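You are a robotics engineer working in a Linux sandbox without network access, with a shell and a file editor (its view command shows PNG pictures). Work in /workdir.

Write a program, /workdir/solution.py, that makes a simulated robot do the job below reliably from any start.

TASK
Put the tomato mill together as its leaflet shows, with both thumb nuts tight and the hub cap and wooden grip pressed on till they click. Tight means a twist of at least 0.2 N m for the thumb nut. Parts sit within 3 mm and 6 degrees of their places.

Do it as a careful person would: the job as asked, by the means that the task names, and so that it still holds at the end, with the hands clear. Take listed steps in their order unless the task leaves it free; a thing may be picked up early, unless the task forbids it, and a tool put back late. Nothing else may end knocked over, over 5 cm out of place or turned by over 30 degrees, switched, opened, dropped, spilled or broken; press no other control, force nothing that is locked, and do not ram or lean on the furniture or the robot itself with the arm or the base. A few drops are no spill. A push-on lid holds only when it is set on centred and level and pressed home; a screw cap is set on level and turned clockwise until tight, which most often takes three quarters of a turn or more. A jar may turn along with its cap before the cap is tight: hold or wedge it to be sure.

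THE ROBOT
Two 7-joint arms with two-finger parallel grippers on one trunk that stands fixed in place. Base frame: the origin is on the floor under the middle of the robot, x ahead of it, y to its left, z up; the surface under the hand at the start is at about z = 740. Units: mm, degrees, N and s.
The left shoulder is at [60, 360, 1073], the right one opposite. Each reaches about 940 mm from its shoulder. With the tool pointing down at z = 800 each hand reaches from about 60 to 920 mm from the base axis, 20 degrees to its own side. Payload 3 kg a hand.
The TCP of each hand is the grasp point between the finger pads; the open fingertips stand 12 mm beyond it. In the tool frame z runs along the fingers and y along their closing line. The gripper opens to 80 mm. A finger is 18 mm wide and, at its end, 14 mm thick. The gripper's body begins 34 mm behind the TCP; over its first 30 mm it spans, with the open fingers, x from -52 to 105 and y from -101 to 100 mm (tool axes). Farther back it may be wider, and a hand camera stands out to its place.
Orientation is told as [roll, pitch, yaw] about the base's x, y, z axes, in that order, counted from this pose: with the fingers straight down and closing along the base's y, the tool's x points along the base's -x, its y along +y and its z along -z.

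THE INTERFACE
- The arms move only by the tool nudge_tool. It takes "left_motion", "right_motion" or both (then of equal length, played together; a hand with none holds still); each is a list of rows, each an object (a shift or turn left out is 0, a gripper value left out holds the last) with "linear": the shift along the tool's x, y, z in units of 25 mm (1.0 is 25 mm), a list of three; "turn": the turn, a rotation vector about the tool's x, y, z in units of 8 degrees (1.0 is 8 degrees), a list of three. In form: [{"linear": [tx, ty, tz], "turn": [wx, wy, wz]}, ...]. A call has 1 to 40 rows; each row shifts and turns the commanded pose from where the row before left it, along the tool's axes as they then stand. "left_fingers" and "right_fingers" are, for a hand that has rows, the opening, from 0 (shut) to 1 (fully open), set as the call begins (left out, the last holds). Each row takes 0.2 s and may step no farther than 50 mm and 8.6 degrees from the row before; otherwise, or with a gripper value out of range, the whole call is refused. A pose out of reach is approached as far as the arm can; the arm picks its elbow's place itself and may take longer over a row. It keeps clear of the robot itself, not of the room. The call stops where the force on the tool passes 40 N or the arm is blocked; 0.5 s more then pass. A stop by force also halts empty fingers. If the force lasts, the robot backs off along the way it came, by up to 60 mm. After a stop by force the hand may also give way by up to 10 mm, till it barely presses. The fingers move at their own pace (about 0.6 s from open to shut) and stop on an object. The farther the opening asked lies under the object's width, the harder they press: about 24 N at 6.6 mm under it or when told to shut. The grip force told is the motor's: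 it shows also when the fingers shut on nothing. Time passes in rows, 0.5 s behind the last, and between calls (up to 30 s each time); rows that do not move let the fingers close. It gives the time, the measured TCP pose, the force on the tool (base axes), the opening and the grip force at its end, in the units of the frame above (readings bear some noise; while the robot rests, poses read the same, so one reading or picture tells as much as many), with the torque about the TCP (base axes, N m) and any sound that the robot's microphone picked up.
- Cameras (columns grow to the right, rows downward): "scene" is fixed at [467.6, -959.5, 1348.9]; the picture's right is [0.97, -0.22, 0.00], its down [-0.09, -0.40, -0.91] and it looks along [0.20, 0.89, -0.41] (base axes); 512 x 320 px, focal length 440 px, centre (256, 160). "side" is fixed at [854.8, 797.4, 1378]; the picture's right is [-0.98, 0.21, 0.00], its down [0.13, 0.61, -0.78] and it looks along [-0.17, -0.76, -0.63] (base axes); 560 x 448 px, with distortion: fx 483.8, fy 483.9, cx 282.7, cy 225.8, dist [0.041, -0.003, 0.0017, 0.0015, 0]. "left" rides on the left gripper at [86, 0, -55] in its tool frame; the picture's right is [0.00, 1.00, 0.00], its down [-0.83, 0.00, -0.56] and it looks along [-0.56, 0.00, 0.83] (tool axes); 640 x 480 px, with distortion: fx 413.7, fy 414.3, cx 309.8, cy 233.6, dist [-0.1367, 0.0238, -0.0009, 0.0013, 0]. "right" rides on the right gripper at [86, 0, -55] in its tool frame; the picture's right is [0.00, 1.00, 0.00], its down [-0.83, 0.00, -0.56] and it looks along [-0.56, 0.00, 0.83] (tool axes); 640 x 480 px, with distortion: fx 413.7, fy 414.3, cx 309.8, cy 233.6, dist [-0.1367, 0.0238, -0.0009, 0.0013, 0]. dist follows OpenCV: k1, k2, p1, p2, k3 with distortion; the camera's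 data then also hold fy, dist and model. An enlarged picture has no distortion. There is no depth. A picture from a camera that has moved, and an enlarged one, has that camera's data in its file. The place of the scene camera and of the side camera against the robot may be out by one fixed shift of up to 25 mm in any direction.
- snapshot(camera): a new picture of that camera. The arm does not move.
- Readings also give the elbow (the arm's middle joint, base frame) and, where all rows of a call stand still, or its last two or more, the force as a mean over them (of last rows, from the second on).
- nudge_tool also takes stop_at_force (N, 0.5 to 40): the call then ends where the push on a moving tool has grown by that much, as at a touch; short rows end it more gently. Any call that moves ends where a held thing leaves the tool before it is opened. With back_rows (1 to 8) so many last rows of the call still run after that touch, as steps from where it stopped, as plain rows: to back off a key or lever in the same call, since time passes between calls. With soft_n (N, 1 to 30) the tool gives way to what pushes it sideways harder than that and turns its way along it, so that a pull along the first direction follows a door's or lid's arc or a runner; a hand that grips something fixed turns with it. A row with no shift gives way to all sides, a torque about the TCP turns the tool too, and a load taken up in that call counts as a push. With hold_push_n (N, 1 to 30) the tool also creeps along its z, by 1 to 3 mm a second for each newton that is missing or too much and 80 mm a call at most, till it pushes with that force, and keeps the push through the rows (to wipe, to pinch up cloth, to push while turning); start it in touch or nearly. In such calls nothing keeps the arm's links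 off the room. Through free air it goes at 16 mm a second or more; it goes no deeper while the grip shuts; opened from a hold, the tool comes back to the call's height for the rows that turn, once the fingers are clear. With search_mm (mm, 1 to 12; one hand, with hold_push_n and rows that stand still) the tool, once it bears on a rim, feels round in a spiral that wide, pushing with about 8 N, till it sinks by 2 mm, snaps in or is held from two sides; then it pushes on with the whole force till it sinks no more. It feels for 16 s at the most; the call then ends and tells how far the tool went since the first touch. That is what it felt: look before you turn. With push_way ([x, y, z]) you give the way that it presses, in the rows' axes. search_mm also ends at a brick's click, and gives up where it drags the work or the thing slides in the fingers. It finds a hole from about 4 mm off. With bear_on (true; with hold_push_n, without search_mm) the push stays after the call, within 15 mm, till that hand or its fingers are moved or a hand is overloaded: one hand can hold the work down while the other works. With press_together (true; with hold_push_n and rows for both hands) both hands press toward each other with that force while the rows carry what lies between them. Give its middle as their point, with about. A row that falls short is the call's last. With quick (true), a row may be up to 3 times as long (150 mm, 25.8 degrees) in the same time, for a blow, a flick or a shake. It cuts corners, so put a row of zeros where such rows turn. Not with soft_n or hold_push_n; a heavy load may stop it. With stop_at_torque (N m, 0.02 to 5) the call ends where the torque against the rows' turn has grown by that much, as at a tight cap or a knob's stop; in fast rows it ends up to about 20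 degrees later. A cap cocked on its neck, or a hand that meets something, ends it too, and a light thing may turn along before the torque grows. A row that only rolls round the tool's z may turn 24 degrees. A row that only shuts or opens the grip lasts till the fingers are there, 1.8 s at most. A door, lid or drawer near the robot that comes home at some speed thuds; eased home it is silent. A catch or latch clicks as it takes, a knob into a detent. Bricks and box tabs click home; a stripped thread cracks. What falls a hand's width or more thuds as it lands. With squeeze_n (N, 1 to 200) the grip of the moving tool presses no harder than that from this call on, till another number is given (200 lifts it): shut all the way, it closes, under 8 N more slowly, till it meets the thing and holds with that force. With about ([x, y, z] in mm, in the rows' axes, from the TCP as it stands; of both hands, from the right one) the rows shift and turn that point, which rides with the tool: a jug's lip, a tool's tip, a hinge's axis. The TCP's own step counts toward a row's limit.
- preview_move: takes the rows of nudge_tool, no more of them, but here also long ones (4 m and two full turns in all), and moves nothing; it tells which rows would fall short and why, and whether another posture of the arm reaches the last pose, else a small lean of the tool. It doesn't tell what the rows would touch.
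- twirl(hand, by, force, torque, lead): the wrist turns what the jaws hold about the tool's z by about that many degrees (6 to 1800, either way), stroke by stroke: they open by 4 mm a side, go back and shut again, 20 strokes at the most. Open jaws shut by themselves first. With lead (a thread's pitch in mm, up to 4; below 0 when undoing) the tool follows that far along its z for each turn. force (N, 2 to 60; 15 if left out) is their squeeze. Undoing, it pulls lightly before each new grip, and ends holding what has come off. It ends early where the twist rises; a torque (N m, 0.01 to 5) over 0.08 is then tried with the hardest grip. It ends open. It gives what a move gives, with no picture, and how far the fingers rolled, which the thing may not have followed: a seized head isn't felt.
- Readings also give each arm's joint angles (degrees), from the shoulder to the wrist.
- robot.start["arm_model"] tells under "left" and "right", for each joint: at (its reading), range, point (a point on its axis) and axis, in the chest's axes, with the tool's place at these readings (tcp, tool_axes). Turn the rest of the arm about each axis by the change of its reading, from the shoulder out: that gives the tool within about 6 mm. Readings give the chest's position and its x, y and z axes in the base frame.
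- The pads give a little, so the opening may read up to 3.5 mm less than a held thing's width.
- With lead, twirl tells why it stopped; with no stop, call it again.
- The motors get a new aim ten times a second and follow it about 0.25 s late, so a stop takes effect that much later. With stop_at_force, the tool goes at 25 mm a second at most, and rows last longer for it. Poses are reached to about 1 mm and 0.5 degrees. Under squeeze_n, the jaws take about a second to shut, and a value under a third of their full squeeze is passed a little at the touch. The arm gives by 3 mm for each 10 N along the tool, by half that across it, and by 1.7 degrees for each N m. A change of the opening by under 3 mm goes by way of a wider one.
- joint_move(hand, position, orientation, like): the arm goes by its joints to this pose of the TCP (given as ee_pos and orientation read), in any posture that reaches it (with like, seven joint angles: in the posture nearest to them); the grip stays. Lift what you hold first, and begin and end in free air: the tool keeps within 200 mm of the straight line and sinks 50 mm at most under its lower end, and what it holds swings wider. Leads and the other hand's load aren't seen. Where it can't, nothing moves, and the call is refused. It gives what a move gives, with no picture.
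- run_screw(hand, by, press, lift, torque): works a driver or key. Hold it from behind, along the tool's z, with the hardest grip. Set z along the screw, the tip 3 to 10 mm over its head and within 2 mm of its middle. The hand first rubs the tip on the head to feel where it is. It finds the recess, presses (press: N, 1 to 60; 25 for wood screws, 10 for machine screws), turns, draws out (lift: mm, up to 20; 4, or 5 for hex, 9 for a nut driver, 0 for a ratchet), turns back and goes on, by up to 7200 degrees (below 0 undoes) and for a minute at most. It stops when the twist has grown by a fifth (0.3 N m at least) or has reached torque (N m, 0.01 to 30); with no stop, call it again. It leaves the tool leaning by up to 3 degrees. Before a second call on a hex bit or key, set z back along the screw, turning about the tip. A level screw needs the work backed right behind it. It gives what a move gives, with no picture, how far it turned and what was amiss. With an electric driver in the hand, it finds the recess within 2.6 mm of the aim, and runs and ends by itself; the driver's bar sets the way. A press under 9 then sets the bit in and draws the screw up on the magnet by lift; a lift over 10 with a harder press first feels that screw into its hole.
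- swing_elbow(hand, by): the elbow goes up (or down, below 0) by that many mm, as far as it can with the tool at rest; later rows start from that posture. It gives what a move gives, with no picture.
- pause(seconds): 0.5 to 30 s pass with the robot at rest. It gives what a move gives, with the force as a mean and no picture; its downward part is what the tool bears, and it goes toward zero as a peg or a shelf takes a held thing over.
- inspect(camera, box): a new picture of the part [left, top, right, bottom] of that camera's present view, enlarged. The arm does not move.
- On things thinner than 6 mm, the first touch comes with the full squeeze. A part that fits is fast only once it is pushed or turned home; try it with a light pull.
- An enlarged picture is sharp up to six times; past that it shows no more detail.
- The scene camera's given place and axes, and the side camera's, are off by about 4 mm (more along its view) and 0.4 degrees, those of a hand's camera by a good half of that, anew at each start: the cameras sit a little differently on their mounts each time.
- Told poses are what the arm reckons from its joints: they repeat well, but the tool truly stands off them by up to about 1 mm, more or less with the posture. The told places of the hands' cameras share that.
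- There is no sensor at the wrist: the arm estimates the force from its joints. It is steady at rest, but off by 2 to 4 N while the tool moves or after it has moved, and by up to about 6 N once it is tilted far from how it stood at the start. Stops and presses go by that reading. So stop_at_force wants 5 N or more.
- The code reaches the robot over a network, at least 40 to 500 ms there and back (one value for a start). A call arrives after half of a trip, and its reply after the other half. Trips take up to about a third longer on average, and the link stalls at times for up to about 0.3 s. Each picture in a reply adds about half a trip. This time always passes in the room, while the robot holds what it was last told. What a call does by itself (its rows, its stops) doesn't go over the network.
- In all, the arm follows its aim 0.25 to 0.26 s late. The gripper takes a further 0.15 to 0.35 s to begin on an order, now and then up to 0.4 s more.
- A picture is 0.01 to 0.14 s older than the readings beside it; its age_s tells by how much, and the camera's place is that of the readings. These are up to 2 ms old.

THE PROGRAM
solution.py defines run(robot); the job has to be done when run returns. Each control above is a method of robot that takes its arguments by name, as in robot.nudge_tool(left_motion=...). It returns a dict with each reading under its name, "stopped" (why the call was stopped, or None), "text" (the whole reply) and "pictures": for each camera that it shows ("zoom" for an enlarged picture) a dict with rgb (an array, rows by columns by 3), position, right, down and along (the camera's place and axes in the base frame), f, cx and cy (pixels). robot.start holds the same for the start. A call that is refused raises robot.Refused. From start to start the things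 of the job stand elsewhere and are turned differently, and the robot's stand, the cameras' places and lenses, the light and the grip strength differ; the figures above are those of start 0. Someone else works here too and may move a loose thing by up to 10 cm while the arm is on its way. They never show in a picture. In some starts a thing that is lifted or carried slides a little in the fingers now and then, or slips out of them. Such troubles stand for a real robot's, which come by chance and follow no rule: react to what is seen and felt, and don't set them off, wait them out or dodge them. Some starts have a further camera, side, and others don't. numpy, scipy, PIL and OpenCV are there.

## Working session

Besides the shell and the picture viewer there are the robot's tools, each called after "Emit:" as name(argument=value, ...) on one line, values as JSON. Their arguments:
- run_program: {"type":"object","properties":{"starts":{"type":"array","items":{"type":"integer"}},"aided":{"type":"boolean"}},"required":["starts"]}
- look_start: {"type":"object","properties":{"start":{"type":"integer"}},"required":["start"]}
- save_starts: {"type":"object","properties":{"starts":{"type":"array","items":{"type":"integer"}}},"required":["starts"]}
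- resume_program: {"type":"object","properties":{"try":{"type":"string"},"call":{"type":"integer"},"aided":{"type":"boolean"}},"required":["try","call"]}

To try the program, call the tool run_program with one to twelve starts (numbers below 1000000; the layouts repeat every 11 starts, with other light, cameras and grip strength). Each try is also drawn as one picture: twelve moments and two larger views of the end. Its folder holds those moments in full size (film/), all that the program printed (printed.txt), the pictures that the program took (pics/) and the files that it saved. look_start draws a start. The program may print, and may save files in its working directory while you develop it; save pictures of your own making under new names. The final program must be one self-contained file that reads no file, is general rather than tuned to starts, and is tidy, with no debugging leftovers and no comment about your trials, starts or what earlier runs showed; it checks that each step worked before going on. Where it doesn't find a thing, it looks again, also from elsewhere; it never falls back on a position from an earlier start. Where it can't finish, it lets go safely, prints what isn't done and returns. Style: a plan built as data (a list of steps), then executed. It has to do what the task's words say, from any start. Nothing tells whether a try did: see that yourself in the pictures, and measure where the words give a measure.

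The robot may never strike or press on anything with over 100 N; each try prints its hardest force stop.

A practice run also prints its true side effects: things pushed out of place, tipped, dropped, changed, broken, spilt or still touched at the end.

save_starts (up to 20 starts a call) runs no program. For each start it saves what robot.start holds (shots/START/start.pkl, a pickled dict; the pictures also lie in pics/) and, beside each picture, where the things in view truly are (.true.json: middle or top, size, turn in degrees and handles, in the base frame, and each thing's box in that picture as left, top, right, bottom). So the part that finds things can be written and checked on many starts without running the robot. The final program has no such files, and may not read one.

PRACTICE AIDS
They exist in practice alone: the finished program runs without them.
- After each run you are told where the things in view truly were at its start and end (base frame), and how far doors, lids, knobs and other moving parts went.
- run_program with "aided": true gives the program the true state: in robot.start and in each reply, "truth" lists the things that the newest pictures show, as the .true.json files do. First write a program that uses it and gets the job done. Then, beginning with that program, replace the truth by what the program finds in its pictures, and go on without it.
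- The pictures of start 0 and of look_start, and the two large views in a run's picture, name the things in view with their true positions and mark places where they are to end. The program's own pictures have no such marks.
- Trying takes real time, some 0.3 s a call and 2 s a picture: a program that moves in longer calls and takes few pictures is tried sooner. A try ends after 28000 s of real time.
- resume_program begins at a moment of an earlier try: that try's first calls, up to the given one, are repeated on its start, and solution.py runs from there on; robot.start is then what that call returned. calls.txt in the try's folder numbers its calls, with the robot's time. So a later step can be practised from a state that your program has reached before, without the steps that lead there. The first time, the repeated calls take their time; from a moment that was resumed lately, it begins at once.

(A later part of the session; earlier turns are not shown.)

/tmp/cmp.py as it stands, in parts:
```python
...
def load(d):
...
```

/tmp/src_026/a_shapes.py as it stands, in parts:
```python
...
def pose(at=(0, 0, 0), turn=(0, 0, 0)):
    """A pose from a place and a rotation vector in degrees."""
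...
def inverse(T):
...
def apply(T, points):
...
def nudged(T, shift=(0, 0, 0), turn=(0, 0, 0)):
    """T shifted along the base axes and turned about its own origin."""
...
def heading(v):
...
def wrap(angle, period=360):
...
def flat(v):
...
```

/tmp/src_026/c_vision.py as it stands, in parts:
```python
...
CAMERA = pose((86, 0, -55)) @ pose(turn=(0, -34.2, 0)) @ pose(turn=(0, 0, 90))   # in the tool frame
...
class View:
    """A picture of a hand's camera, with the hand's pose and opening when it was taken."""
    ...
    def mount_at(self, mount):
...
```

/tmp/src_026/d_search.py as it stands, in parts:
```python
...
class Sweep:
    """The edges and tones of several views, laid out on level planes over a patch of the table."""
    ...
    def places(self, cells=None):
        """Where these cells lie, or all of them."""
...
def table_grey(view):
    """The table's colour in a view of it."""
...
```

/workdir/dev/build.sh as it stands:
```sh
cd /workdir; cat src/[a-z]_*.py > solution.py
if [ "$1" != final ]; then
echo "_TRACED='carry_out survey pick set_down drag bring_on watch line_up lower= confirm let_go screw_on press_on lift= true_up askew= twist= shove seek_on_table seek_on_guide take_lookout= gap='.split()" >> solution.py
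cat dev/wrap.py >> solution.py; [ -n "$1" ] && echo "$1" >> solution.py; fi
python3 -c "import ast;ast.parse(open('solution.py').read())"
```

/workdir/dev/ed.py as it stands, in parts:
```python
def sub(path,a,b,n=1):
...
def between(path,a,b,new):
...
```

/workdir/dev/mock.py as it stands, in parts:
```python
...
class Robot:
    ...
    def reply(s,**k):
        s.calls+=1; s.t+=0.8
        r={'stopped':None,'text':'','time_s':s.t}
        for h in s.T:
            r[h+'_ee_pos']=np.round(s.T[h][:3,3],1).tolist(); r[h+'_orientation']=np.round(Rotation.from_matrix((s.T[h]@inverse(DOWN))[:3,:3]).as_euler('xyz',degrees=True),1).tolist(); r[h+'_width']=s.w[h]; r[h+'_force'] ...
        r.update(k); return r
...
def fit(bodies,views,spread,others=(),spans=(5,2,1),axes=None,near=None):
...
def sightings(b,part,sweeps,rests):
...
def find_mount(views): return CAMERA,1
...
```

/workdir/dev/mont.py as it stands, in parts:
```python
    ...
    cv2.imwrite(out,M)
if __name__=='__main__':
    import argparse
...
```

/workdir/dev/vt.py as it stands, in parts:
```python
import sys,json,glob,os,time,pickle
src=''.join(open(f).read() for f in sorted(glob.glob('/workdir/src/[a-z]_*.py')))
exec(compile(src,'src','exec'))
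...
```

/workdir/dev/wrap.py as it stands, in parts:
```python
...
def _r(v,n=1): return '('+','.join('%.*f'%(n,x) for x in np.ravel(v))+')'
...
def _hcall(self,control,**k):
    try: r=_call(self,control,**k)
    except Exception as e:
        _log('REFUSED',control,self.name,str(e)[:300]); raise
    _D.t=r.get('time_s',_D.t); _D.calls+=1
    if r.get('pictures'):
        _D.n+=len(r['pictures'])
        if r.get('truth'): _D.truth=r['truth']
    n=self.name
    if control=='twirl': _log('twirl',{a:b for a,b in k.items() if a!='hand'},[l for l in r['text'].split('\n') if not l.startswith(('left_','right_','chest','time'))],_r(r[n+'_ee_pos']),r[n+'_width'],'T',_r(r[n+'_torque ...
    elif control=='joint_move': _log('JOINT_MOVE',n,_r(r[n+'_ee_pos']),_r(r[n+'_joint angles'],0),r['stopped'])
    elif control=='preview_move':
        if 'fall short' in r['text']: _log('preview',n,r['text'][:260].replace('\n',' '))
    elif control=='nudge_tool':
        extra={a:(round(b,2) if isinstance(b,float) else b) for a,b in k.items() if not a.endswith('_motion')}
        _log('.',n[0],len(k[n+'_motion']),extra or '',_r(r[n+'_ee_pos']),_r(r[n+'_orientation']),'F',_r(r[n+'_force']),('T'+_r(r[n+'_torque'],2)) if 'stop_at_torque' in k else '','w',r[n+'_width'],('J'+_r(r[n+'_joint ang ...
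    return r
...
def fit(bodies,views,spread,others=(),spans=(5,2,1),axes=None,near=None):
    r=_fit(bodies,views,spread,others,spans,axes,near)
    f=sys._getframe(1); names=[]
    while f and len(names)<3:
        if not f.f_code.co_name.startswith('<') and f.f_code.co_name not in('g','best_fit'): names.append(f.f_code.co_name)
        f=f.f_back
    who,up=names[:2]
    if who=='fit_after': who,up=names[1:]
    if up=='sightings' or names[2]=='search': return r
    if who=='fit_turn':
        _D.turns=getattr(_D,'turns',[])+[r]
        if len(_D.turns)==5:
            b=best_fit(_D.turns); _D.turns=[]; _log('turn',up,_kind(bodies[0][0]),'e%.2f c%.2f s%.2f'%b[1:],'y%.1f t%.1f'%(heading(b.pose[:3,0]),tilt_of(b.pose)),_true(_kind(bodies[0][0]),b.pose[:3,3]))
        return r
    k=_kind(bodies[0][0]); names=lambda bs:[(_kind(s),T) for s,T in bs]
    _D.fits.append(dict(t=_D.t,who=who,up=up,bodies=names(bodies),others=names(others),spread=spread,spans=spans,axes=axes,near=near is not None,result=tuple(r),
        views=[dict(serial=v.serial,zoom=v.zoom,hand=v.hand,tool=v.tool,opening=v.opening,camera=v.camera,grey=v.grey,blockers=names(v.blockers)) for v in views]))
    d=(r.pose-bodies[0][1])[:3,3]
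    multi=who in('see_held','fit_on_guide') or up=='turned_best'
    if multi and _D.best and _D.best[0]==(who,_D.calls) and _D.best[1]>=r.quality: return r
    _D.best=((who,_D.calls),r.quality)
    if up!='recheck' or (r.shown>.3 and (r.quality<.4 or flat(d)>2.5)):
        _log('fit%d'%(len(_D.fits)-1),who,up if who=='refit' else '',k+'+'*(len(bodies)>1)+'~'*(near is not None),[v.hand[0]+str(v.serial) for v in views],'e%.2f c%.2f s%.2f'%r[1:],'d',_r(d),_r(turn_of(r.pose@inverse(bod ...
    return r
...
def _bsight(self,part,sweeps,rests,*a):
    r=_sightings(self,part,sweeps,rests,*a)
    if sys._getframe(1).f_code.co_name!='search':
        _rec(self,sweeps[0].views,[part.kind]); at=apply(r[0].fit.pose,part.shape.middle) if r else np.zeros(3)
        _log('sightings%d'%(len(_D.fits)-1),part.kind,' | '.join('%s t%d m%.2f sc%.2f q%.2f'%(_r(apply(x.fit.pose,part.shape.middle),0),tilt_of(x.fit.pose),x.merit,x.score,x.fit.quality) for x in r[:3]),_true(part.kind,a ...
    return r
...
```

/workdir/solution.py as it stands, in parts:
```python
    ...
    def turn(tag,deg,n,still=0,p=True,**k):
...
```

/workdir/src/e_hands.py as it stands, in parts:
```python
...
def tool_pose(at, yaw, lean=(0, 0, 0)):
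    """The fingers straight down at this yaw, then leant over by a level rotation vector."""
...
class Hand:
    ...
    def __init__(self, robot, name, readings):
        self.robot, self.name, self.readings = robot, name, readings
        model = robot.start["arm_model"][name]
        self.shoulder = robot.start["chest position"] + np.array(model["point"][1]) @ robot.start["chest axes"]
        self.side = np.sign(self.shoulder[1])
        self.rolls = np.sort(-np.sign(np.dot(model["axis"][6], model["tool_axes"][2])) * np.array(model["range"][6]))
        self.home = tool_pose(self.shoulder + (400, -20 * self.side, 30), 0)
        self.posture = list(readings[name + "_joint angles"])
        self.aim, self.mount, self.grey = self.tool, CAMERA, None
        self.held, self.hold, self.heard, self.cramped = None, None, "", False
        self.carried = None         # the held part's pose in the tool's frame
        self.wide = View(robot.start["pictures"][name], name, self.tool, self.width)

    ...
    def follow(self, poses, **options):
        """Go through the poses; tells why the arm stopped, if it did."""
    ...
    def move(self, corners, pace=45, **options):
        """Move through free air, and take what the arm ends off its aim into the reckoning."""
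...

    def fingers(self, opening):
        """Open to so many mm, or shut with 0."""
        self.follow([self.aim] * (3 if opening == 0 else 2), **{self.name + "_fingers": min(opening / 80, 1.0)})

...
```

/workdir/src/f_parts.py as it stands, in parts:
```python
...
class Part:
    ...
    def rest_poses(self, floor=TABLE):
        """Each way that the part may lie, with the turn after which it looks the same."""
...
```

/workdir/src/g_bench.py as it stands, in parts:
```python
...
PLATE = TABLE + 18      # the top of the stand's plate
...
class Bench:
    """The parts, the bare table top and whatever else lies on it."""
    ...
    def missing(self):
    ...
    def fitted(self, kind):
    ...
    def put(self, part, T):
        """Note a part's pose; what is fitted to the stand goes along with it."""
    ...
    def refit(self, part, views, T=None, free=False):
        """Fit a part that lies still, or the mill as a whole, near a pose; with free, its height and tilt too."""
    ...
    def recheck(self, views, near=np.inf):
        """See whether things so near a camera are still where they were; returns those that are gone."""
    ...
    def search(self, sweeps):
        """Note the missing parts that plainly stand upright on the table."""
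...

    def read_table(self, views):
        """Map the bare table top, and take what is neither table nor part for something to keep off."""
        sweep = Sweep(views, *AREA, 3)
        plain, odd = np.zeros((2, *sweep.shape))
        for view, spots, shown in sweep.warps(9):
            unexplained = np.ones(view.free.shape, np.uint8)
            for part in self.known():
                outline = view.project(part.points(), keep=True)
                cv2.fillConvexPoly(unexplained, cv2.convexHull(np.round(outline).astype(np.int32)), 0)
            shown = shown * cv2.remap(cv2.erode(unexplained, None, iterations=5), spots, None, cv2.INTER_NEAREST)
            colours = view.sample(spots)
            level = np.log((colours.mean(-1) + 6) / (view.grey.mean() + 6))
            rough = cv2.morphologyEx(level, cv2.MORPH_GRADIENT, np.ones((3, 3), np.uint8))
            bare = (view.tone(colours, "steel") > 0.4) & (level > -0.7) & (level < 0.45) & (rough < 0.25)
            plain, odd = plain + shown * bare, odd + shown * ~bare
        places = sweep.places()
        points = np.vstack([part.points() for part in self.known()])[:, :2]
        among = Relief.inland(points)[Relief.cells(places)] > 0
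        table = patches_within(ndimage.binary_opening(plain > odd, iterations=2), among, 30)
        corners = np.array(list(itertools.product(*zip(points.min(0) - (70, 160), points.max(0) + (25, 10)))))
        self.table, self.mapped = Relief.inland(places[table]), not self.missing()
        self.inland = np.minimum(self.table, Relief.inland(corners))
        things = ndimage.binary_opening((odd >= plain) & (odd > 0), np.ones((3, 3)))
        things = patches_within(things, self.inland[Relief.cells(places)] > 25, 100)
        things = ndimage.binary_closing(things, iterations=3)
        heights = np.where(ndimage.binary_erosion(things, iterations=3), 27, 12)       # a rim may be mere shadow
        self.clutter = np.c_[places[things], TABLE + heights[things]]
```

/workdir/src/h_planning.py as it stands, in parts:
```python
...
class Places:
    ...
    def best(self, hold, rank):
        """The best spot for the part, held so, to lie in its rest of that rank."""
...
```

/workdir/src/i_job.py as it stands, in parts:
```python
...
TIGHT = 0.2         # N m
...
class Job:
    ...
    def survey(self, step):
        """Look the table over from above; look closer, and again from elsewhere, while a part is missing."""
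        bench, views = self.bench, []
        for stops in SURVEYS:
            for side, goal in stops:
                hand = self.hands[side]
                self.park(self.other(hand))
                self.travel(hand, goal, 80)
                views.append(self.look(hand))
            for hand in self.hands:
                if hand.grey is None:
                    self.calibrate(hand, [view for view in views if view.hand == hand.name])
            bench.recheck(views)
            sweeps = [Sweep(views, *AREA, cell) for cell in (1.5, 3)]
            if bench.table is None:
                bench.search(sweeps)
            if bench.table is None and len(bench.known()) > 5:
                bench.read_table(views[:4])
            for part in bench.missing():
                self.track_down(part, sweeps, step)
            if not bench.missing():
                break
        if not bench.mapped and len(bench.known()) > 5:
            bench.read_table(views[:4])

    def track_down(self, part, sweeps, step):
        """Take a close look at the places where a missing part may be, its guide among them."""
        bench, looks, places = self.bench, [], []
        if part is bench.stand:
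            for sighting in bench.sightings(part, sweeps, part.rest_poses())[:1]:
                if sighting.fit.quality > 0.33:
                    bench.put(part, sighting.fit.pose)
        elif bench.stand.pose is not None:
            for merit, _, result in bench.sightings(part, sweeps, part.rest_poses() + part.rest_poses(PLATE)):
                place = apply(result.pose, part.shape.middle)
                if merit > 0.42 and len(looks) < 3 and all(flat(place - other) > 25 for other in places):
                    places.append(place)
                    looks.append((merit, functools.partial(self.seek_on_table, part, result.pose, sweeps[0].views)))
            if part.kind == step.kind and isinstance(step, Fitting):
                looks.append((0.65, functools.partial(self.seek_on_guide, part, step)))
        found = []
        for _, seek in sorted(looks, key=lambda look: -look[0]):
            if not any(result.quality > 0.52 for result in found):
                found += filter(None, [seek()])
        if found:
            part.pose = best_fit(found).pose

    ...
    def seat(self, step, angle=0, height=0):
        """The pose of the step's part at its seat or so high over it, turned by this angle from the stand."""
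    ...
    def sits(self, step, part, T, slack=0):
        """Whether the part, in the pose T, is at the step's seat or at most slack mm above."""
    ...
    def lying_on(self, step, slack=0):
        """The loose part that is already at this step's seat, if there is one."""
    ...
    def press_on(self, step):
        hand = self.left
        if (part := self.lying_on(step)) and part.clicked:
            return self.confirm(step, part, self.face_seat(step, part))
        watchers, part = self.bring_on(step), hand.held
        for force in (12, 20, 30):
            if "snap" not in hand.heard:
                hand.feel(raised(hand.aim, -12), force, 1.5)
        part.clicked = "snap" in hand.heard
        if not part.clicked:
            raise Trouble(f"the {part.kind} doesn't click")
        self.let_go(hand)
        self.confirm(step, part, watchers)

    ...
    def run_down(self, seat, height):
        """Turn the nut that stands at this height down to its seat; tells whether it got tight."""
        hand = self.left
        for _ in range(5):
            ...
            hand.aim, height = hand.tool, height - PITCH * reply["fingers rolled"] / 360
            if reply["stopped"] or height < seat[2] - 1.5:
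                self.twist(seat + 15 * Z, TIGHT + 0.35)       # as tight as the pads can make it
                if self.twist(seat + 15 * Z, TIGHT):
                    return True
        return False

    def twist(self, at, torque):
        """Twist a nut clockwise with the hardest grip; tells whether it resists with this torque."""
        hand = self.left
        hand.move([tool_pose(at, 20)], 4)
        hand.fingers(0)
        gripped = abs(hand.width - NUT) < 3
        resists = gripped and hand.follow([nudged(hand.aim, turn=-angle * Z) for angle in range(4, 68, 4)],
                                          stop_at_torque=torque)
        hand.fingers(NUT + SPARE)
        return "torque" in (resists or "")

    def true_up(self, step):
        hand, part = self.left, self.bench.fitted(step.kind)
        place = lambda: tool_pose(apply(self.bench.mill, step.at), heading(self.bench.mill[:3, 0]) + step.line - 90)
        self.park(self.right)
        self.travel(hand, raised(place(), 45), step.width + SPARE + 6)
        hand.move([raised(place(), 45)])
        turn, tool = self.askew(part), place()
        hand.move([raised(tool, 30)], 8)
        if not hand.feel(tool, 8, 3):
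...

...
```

```bash
cd /workdir; export OMP_NUM_THREADS=1 OPENBLAS_NUM_THREADS=1; sed -n 110,114p src/c_vision.py; grep -n "^def route" -A22 src/h_planning.py; sed -n 128,150p dev/mock.py; cat > /tmp/t29.py <<'E'
import json,glob,sys,time,numpy as np
from PIL import Image
exec(''.join(open(f).read() for f in sorted(glob.glob('/workdir/src/[a-z]_*.py'))))
D='/workdir/runs/030_start29/pics/'
def view(n,mount=CAMERA,grey=None):
    j=json.load(open(D+n+'.json')); j['rgb']=np.array(Image.open(D+n+'.png').convert('RGB'))
    C=np.eye(4); C[:3,:3]=Rotation.from_matrix(np.array([j['right'],j['down'],j['along']]).T).as_matrix(); C[:3,3]=j['position']
    return View(j,'right' if 'right' in n else 'left',C@inverse(CAMERA),80,mount,grey)
def views(ns):
    vs=[view(n) for n in ns]
    for h in('left','right'):
        mine=[v for v in vs if v.hand==h]; g=np.mean([table_grey(v) for v in mine],0); m,f=find_mount(mine)
        for v in mine: v.grey=g; v.mount_at(m if f>.65 else CAMERA)
    return vs
def bench(x,y,yaw):
    b=Bench(); b.put(b.stand,pose((x,y,740),(0,0,yaw)))
    for st in PLAN[1:9]:
        p=next(p for p in b.parts if p.kind==st.kind and not p.fitted)
        g=b.fitted(st.guide).pose; p.pose=g@pose(st.at); p.fitted=True
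    return b
if __name__=='__main__':
    vs=views(['545_left','547_left','550_right','552_right'])
    for start in ((761,121,-86),(759,121,-88),(748,121,-95),(770,130,-80),(790,100,-70)):
        b=bench(*start); r=b.refit(b.stand,vs)
        print(start,'refit',r.pose[:2,3].round(1),round(heading(r.pose[:3,0]),1),'e%.2f c%.2f s%.2f'%r[1:],r.good)
    b=bench(761,121,-86); b.stand.pose=None; t=time.time()
    sweeps=[Sweep(vs,*AREA,c) for c in (1.5,3)]
    for s in b.sightings(b.stand,sweeps,b.stand.rest_poses()):
        r=s.fit; print('sight',r.pose[:2,3].round(1),round(heading(r.pose[:3,0]),1),'m%.2f sc%.2f'%s[:2],'e%.2f c%.2f s%.2f'%r[1:])
    print(time.time()-t)
E
python3 /tmp/t29.py
```

```text
    def good(self):
        return self.quality > 0.38 and self.shown > 0.04


def profiles(view, points, ways, span):
15:def route(hand, goal, relief):
16-    """Poses that lead to a point over the goal: high for an empty hand, as low as is clear for a loaded one."""
17-    body = hand_points(hand.width)[::2]
18-    if hand.held:
19-        body = np.vstack([body, hand.held.points(hand.carried)])
20-    pace, berth, margin, floor = (25, 14, 14, TABLE) if hand.held else (42, 24, 25, HIGH)
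21-    straight = [hand.aim] + hand.line(hand.aim, goal, 5, 2)
22-    aside = np.cross(unit((goal - hand.aim)[:3, 3] * (1, 1, 0)), Z)
23-    best = np.inf, None
24-    for detour in (0, 50, -50, 100, -100) if hand.held else (0,):
25-        via = [nudged(straight[len(straight) // 2], detour * aside)] if detour else []
26-        ends = [raised(T, TABLE - T[2, 3]) for T in [hand.aim] + via + [goal]]
27-        poses = ends[:1] + sum((hand.line(a, b, pace) for a, b in zip(ends, ends[1:])), [])
28-        gaps = np.array([relief.gap(np.vstack([apply(T, body), hand.forearm(T)]), berth) for T in poses])
29-        heights = np.maximum(TABLE + margin - gaps, floor)
30-        heights[-1] = max(heights[-1], goal[2, 3])
31-        heights = ndimage.maximum_filter1d(heights, 5 if hand.held else 3)
32-        heights = np.minimum(np.maximum.accumulate(heights), np.maximum.accumulate(heights[::-1])[::-1])
33-        if not hand.held:
34-            heights = np.maximum(heights, np.linspace(hand.aim[2, 3], goal[2, 3], len(poses)))
35-        poses = [raised(T, height - TABLE) for T, height in zip(poses, heights)]
36-        cost = (heights - TABLE).sum() + 2 * abs(detour) + 1e4 * sum(np.isinf(hand.strain(T)) for T in poses[1:-1])
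37-        best = min(best, (cost, poses), key=lambda pair: pair[0])
    def pic(s,name,camera):
        s.pics+=1; return s.reply(pictures={name:dict(start['pictures'][camera])})
    def snapshot(s,camera): return s.pic(camera,camera)
    def inspect(s,camera,box):
        assert 0<=box[0]<box[2]<=640 and 0<=box[1]<box[3]<=480,box
        return s.pic('zoom',camera)
    def pause(s,seconds): s.t+=seconds; return s.reply()
    def twirl(s,hand,by,force,torque,lead=0):
        w=min([x for x in WORLD if x[0]=='nut'],key=lambda x:flat((x[1]-s.T[hand])[:3,3])); d=min(by/360*1.25,w[1][2,3]-902); w[1]=raised(w[1],-d); s.T[hand]=raised(s.T[hand],-d); s.t+=60*d/6; s.w[hand]=41
        return s.reply(stopped='tight: the twist reached' if d<by/360*1.25-.01 else None,**{'fingers rolled':d/1.25*360,'strokes':3})
def fit(bodies,views,spread,others=(),spans=(5,2,1),axes=None,near=None):
    shape,T=bodies[0]; k=next(k for k in SHAPES if SHAPES[k] is shape); P=Part(k); best=(1e9,None)
    for w in WORLD:
        if w[0]==k:
            for U in [w[1]]+[P.turned_over(w[1])]*P.flips:
                if P.period: U=min([U@pose(turn=(0,0,a)) for a in range(0,360,P.period)],key=lambda V:np.linalg.norm((V-T)[:3,:3]))
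                else: U=nudged(T,(U-T)[:3,3],turn_of(tipped(T[:3,2],U[:3,2],180)))
                e=np.abs(P.points(U)-P.points(T)).max()
                if e<best[0]: best=e,U
    if best[0]>3+spans[0]*1.5: return Fit(T,0.1,0.1,0.8)
    return Fit(nudged(best[1],rng.normal(0,.1,3)),0.8-0.01*best[0],0.8,0.8)
def search(b,views):
    for part in b.missing():
(761, 121, -86) refit [758.5 121.1] -88.4 e0.27 c0.60 s0.44 False
(759, 121, -88) refit [756.5 120.8] -90.8 e0.28 c0.59 s0.40 False
(748, 121, -95) refit [749.5 121.3] -95.2 e0.41 c0.60 s0.41 True
(770, 130, -80) refit [769.9 132. ] -80.3 e0.26 c0.50 s0.42 False
(790, 100, -70) refit [787.7  99.2] -73.2 e0.24 c0.40 s0.47 False
sight [749.6 121.4] 85.1 m0.60 sc0.59 e0.42 c0.60 s0.40
sight [750.7  96.9] 85.2 m0.41 sc0.44 e0.25 c0.49 s0.38
sight [ 805.3 -283.6] 173.7 m0.35 sc0.46 e0.25 c0.15 s0.28
1.546323299407959
```

```bash
cd /workdir; export OMP_NUM_THREADS=1 OPENBLAS_NUM_THREADS=1; cp -r src /tmp/src_030; python3 - <<'E'
exec(open('dev/ed.py').read())
sub('g_bench.py','''    def read_table(self, views):''','''    def find_stand(self, sweeps):
        """Unless the mill plainly stands where it was, note the place where it is seen best."""
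        stand, last, least = self.stand, self.stand.pose, 0.33
        if last is not None:
            if (result := self.refit(stand, sweeps[0].views)).good:
                return
            least = max(least, result.quality + 0.04)
        stand.pose = None
        sightings, stand.pose = self.sightings(stand, sweeps, stand.rest_poses()), last
        if sightings and sightings[0].fit.quality > least:
            self.put(stand, sightings[0].fit.pose)

    def read_table(self, views):''')
sub('i_job.py','''            for part in bench.missing():
                self.track_down(part, sweeps, step)
''','''            bench.find_stand(sweeps)
            for part in bench.missing() if bench.stand.pose is not None else []:
                self.track_down(part, sweeps, step)
''')
between('i_job.py','''        if part is bench.stand:
            for sighting in''','''        found = []
''','''        for merit, _, result in bench.sightings(part, sweeps, part.rest_poses() + part.rest_poses(PLATE)):
            place = apply(result.pose, part.shape.middle)
            if merit > 0.42 and len(looks) < 3 and all(flat(place - other) > 25 for other in places):
                places.append(place)
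                looks.append((merit, functools.partial(self.seek_on_table, part, result.pose, sweeps[0].views)))
        if part.kind == step.kind and isinstance(step, Fitting):
            looks.append((0.65, functools.partial(self.seek_on_guide, part, step)))
''')
sub('i_job.py','''        hand = self.left
        if (part := self.lying_on(step, step.drop)) and not part.idles:
''','''        hand, part = self.left, self.lying_on(step, step.drop)
        if part and (self.sits(step, part, part.pose) or not part.idles):
''')
between('i_job.py','''            if reply["stopped"] or height < seat[2] - 1.5:''','''    def true_up(self, step):''','''            if reply["stopped"] or height < seat[2] - 1.5:
                for yaw in (20, 35):
                    if (torque := self.tighten(tool_pose(seat + 15 * Z, yaw))) >= TIGHT:
                        print(f"nut: resists a twist of {torque:.2f} N m")
                        return True
        return False

    def tighten(self, tool):
        """Twist a nut with the hardest grip, degree by degree; tells the most torque that it resists.

        The readings are offset and grainy, so their means are compared. The pads hold best against the
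        nut's corners and slip in between, so the twist goes on over several of those.
        """
        hand, felt, most = self.left, [], 0
        hand.move([tool], 4)
        idle = np.mean([hand.twist(0) for _ in range(8)])
        hand.fingers(0)
        while abs(hand.width - NUT) < 3 and len(felt) < 64 and most < TIGHT + 0.1:
            felt.append(hand.twist(1) - idle)
            most = max(most, sum(felt[-4:]) / 4)
        hand.fingers(NUT + SPARE)
        return most

''')
sub('e_hands.py','''    def fingers(self, opening):''','''    def twist(self, angle):
        """Turn clockwise about the vertical; tells the torque that is then read against such a turn."""
        self.follow([nudged(self.aim, turn=-angle * Z)])
        return self.readings[self.name + "_torque"][2]

    def fingers(self, opening):''')
s=open('dev/mock.py').read()
s=s.replace("r[h+'_torque']=[0,0,0]","r[h+'_torque']=[0,0,.35*(abs(s.w[h]-NUT)<3)]")
open('dev/mock.py','w').write(s)
s=open('dev/build.sh').read().replace('twist=','tighten=');open('dev/build.sh','w').write(s)
s=open('dev/wrap.py').read().replace("('T'+_r(r[n+'_torque'],2)) if 'stop_at_torque' in k else ''","('T'+_r(r[n+'_torque'],2)) if len(k[n+'_motion'])==1 else ''");open('dev/wrap.py','w').write(s)
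E
awk 'length>120' src/*.py; cat >> /tmp/t29.py <<'E'
    for start in ((761,121,-86),(748,121,-95),(790,100,-70),(700,180,-120)):
        b=bench(*start); b.recheck(vs); b.find_stand(sweeps); print(start,'->',b.stand.pose[:2,3].round(1),heading(b.mill[:3,0]).round(1),b.fitted('bridge').pose[:3,3].round(1))
E
python3 /tmp/t29.py | tail -4; sh dev/mk.sh slip 3 5 2>&1 | tail -30
```

```text
sight [749.6 121.4] 85.1 m0.60 sc0.59 e0.42 c0.60 s0.40
sight [750.7  96.9] 85.2 m0.41 sc0.44 e0.25 c0.49 s0.38
sight [ 805.3 -283.6] 173.7 m0.35 sc0.46 e0.25 c0.15 s0.28
1.354276418685913
== 3: moves 13: bridge-l crank-l sieve-r spindle-r sleeve-l sleeve-l spring-r nut-l grip-r cap-r 
   ** slip bowl [867. 281. 740.] 1.0
   ** slip sieve [661. -89. 761.] -1.0
   ** slip sieve [651. -55. 761.] -1.0
   ** slip bridge [653.   0. 754.] 0.0
   !! dropped bridge 8.3
   !! hand right hits bridge 3.2 [651. -56. 772.]
nut: resists a twist of 0.35 N m
START 3 time 1234 calls 695 pics 165 cpu 72 fitted 13
== 5: moves 12: bridge-l nut-l spindle-r spindle-l sleeve-l spring-r nut-l grip-r 
   ** slip bridge [656.  99. 740.] 1.0
   ** slip spindle [695. -45. 767.] -0.0
   ** slip sieve [836. -73. 740.] 1.0
   ** slip sieve [619. 141. 740.] 1.0
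   ** slip sleeve [728. 246. 749.] 0.0
   ** slip nut [669. 116. 753.] 0.0
nut: resists a twist of 0.35 N m
   ** pushes for nut [(45, 'l', 32, 28, [-95.0, 31.0], []), (48, 'l', 36, 28, [-84.0, 54.0], [])]
nut: resists a twist of 0.35 N m
START 5 time 1271 calls 724 pics 175 cpu 101 fitted 13
Traceback (most recent call last):
  File "/tmp/t29.py", line 32, in <module>
    b=bench(*start); b.recheck(vs); b.find_stand(sweeps); print(start,'->',b.stand.pose[:2,3].round(1),heading(b.mill[:3,0]).round(1),b.fitted('bridge').pose[:3,3].round(1))
                                                                                                       ^^^^^^^^^^^^^^^^^^^^^^^^^^^
AttributeError: 'float' object has no attribute 'round'
```

```bash
cd /workdir; export OMP_NUM_THREADS=1 OPENBLAS_NUM_THREADS=1; sed -i 's/heading(b.mill\[:3,0\]).round(1)/round(heading(b.mill[:3,0]),1)/' /tmp/t29.py; python3 /tmp/t29.py | tail -4; grep -c resists mk/3.txt; sh dev/build.sh "TRIES=8"; sed -n '/def screw_on/,/def true_up/p' solution.py; sed -n '/def survey/,/def seek_on_table/p' solution.py
```

```text
(761, 121, -86) -> [749.6 121.4] -94.9 [749.6 121.4 890. ]
(748, 121, -95) -> [748. 121.] -95.0 [748. 121. 890.]
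(790, 100, -70) -> [749.6 121.4] -94.9 [749.6 121.4 890. ]
(700, 180, -120) -> [749.6 121.4] -94.9 [749.6 121.4 890. ]
2
    def screw_on(self, step):
        hand, part = self.left, self.lying_on(step, step.drop)
        if part and (self.sits(step, part, part.pose) or not part.idles):
            self.park(self.right)
            over = tool_pose(self.seat(step)[:3, 3] + 60 * Z, -40)
            self.travel(hand, over, NUT + SPARE)
            hand.move([over])
            self.views_of(step, part, part.pose, [hand])
        else:
            self.bring_on(step)
            part, hand.held = hand.held, None
            part.pose = hand.tool @ hand.carried
            hand.fingers(NUT + 8)
            self.park(self.right)
        part.idles = not self.run_down(self.seat(step)[:3, 3], part.pose[2, 3])
        hand.move([raised(hand.aim, 45)], 10)
        if part.idles:
            part.pose = None
            raise Trouble("the nut doesn't get tight")
        self.confirm(step, part, [hand])

    def run_down(self, seat, height):
        """Turn the nut that stands at this height down to its seat; tells whether it got tight."""
        hand = self.left
        for _ in range(5):
            hand.move([tool_pose((*seat[:2], max(height, seat[2]) + 15), yaw_of(hand.aim))], 4)
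            reply = hand.call("twirl", hand=hand.name, by=1800, force=25, torque=TIGHT + 0.15, lead=PITCH)
            hand.aim, height = hand.tool, height - PITCH * reply["fingers rolled"] / 360
            if reply["stopped"] or height < seat[2] - 1.5:
                for yaw in (20, 35):
                    if (torque := self.tighten(tool_pose(seat + 15 * Z, yaw))) >= TIGHT:
                        print(f"nut: resists a twist of {torque:.2f} N m")
                        return True
        return False

    def tighten(self, tool):
        """Twist a nut with the hardest grip, degree by degree; tells the most torque that it resists.

        The readings are offset and grainy, so their means are compared. The pads hold best against the
        nut's corners and slip in between, so the twist goes on over several of those.
        """
        hand, felt, most = self.left, [], 0
        hand.move([tool], 4)
        idle = np.mean([hand.twist(0) for _ in range(8)])
        hand.fingers(0)
        while abs(hand.width - NUT) < 3 and len(felt) < 64 and most < TIGHT + 0.1:
            felt.append(hand.twist(1) - idle)
            most = max(most, sum(felt[-4:]) / 4)
        hand.fingers(NUT + SPARE)
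        return most

    def true_up(self, step):
    def survey(self, step):
        """Look the table over from above; look closer, and again from elsewhere, while a part is missing."""
        bench, views = self.bench, []
        for stops in SURVEYS:
            for side, goal in stops:
                hand = self.hands[side]
                self.park(self.other(hand))
                self.travel(hand, goal, 80)
                views.append(self.look(hand))
            for hand in self.hands:
                if hand.grey is None:
                    self.calibrate(hand, [view for view in views if view.hand == hand.name])
            bench.recheck(views)
            sweeps = [Sweep(views, *AREA, cell) for cell in (1.5, 3)]
            if bench.table is None:
                bench.search(sweeps)
            if bench.table is None and len(bench.known()) > 5:
                bench.read_table(views[:4])
            bench.find_stand(sweeps)
            for part in bench.missing() if bench.stand.pose is not None else []:
                self.track_down(part, sweeps, step)
            if not bench.missing():
                break
        if not bench.mapped and len(bench.known()) > 5:
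            bench.read_table(views[:4])

    def track_down(self, part, sweeps, step):
        """Take a close look at the places where a missing part may be, its guide among them."""
        bench, looks, places = self.bench, [], []
        for merit, _, result in bench.sightings(part, sweeps, part.rest_poses() + part.rest_poses(PLATE)):
            place = apply(result.pose, part.shape.middle)
            if merit > 0.42 and len(looks) < 3 and all(flat(place - other) > 25 for other in places):
                places.append(place)
                looks.append((merit, functools.partial(self.seek_on_table, part, result.pose, sweeps[0].views)))
        if part.kind == step.kind and isinstance(step, Fitting):
            looks.append((0.65, functools.partial(self.seek_on_guide, part, step)))
        found = []
        for _, seek in sorted(looks, key=lambda look: -look[0]):
            if not any(result.quality > 0.52 for result in found):
                found += filter(None, [seek()])
        if found:
            part.pose = best_fit(found).pose

    def seek_on_table(self, part, T, views=()):
```

Emit:
run_program(starts=[29], aided=true)

```text
start 29: the program ran to its end; ended at 1374 s after 654 calls; force stops 0; side effects: none; picture: runs/033_start29/film.png
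truly, at the start (base frame, mm): mill stand middle [826.0, 114.0, 828.0], turned -84.0 degrees; catch cup middle [662.0, 305.0, 766.0], turned -108.0 degrees; mill bowl middle [846.0, 342.0, 765.0], turned -97.0 degrees; sieve disc middle [884.0, -65.0, 750.0], turned -84.0 degrees; paddle spindle middle [764.0, -82.0, 791.0], turned -106.0 degrees; steel spring middle [783.0, -172.0, 760.0], turned -76.0 degrees; bridge bar middle [693.0, 101.0, 746.0], turned -84.0 degrees; spacer sleeve middle [621.0, 206.0, 751.0], turned -126.0 degrees; spacer sleeve middle [617.0, 140.0, 751.0], turned -59.0 degrees; crank arm middle [685.0, -42.0, 754.0], turned -95.0 degrees; thumb nut middle [622.0, 63.0, 747.0], turned 7.0 degrees; thumb nut middle [616.0, 7.0, 747.0], turned -4.0 degrees; hub cap middle [634.0, -83.0, 747.0], turned -55.0 degrees; wooden grip middle [851.0, -160.0, 758.0], turned -73.0 degrees; drying rod middle [810.0, -222.0, 758.0], turned -90.0 degrees; drying rod middle [810.0, -249.0, 758.0], turned -90.0 degrees
truly, at the end (base frame, mm): mill stand middle [765.0, 122.0, 828.0], turned -85.0 degrees; catch cup middle [766.0, 121.0, 784.0], turned -119.0 degrees; mill bowl middle [766.0, 122.0, 843.0], turned -85.0 degrees; sieve disc middle [765.0, 123.0, 831.0], turned -153.0 degrees; paddle spindle middle [770.0, 122.0, 875.0], turned 155.0 degrees; steel spring middle [641.0, -96.0, 751.0], turned -91.0 degrees; bridge bar middle [766.0, 122.0, 896.0], turned -85.0 degrees; spacer sleeve middle [759.0, 200.0, 879.0], turned -120.0 degrees; spacer sleeve middle [772.0, 44.0, 879.0], turned -54.0 degrees; crank arm middle [767.0, 99.0, 919.0], turned -86.0 degrees; thumb nut middle [758.0, 200.0, 909.0], turned -48.0 degrees; thumb nut middle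 [772.0, 44.0, 909.0], turned -10.0 degrees; hub cap middle [766.0, 122.0, 925.0], turned -48.0 degrees; wooden grip middle [769.0, 73.0, 935.0], turned -82.0 degrees; notched rail middle [650.0, -530.0, 751.0], turned -90.0 degrees
stand: the stand can't be seen where it was slid to
spring: the spring slipped out of the fingers
spring: the spring can't be seen where last found
nut: resists a twist of 0.31 N m
nut: resists a twist of 0.24 N m
The mill is put together.
sim time 1374, calls 654, cpu 98
```

```bash
cd /workdir; f=$(ls -d runs/033*)/log.txt; grep -n "twirl\|tighten\|TROUBLE\|HEARD" $f | cut -c1-250; python3 - <<'E'
import re,glob
L=open(glob.glob('/workdir/runs/033*/log.txt')[0]).read().split('\n')
on=False
for l in L:
    if '> tighten' in l: on=True; v=[]
    elif '< tighten' in l: on=False; print(' '.join(v))
    elif on:
        m=re.search(r'T\(.*?,.*?,(.*?)\)',l)
        v.append(m.group(1) if m else '|')
E
```

```text
60:  94.1 #48   TROUBLE the stand can't be seen where it was slid to
533: 516.6 #300   TROUBLE the spring slipped out of the fingers
622: 580.1 #335    TROUBLE the spring can't be seen where last found
841: 769.9 #422   twirl {'by': 1800, 'force': 25, 'torque': 0.35, 'lead': 1.25} ['fingers rolled: 1080.0', 'strokes: 7'] (773.6,43.8,921.8) 41.2 T (-0.35,-0.02,-0.36) STOP None
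843: 831.9 #424   twirl {'by': 1800, 'force': 25, 'torque': 0.35, 'lead': 1.25} ['fingers rolled: 900.0', 'strokes: 6'] (773.3,43.7,917.9) 41.2 T (-0.17,0.00,-0.33) STOP None
845: 904.0 #426   twirl {'by': 1800, 'force': 25, 'torque': 0.35, 'lead': 1.25} ['fingers rolled: 458.0', 'strokes: 9', 'stopped: the twist at the wrist rose to the torque asked for'] (773.5,43.9,918.1) 40.3 T (-0.30,-0.05,-0.40) STOP the twist at th
846: 904.0 #426   > tighten 
874: 929.0 #453    < tighten (0.3)
926:1019.0 #475   twirl {'by': 1800, 'force': 25, 'torque': 0.35, 'lead': 1.25} ['fingers rolled: 1080.0', 'strokes: 7'] (758.3,199.1,921.9) 40.6 T (-0.31,0.07,-0.41) STOP None
928:1081.0 #477   twirl {'by': 1800, 'force': 25, 'torque': 0.35, 'lead': 1.25} ['fingers rolled: 900.0', 'strokes: 6'] (758.6,198.7,917.7) 40.6 T (-0.17,-0.19,-0.37) STOP None
930:1150.7 #479   twirl {'by': 1800, 'force': 25, 'torque': 0.35, 'lead': 1.25} ['fingers rolled: 900.0', 'strokes: 7'] (758.2,199.6,917.0) 40.3 T (-0.18,-0.08,-0.44) STOP None
931:1150.7 #479   > tighten 
1007:1223.7 #554    < tighten (0.2)
1146:1326.8 #620     . l 11 {'stop_at_force': 6} (767.5,71.4,946.5) (2.7,3.0,-40.0) F (-1.0,-0.6,5.6)  w 23.5   HEARD snap
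1223:1367.3 #650   . l 8 {'stop_at_force': 12} (766.0,121.2,933.1) (0.4,-0.7,-54.4) F (-0.4,0.9,2.9)  w 20.2  STOP stopped in row 7 (left hand): the force on the tool changed by as much as was asked; the commanded pose now li HEARD snap
-0.50 -0.46 -0.46 -0.48 -0.49 -0.51 -0.48 -0.48 -0.46 | -0.26 -0.24 -0.24 -0.17 -0.21 -0.27 -0.25 -0.31 -0.26 -0.29 -0.32 -0.33 -0.23 -0.16 -0.16 -0.12 |
| -0.33 -0.33 -0.33 -0.31 -0.30 -0.31 -0.35 -0.33 | -0.24 -0.20 -0.11 -0.18 -0.16 -0.36 -0.39 -0.22 -0.22 -0.38 -0.33 -0.28 -0.31 -0.40 -0.20 -0.30 -0.33 -0.29 -0.29 -0.14 -0.14 -0.15 -0.06 -0.09 -0.03 -0.18 -0.19 -0.20 -0.27 -0.10 -0.26 -0.24 -0.12 -0.23 -0.39 -0.27 -0.28 -0.41 -0.30 -0.25 -0.28 -0.32 -0.31 -0.28 -0.37 -0.40 -0.42 -0.36 -0.33 -0.13 -0.10 -0.10 -0.14 -0.14 -0.16 -0.21 -0.34 -0.31 -0.32 -0.25 -0.32 -0.33 -0.30 -0.20 |
```

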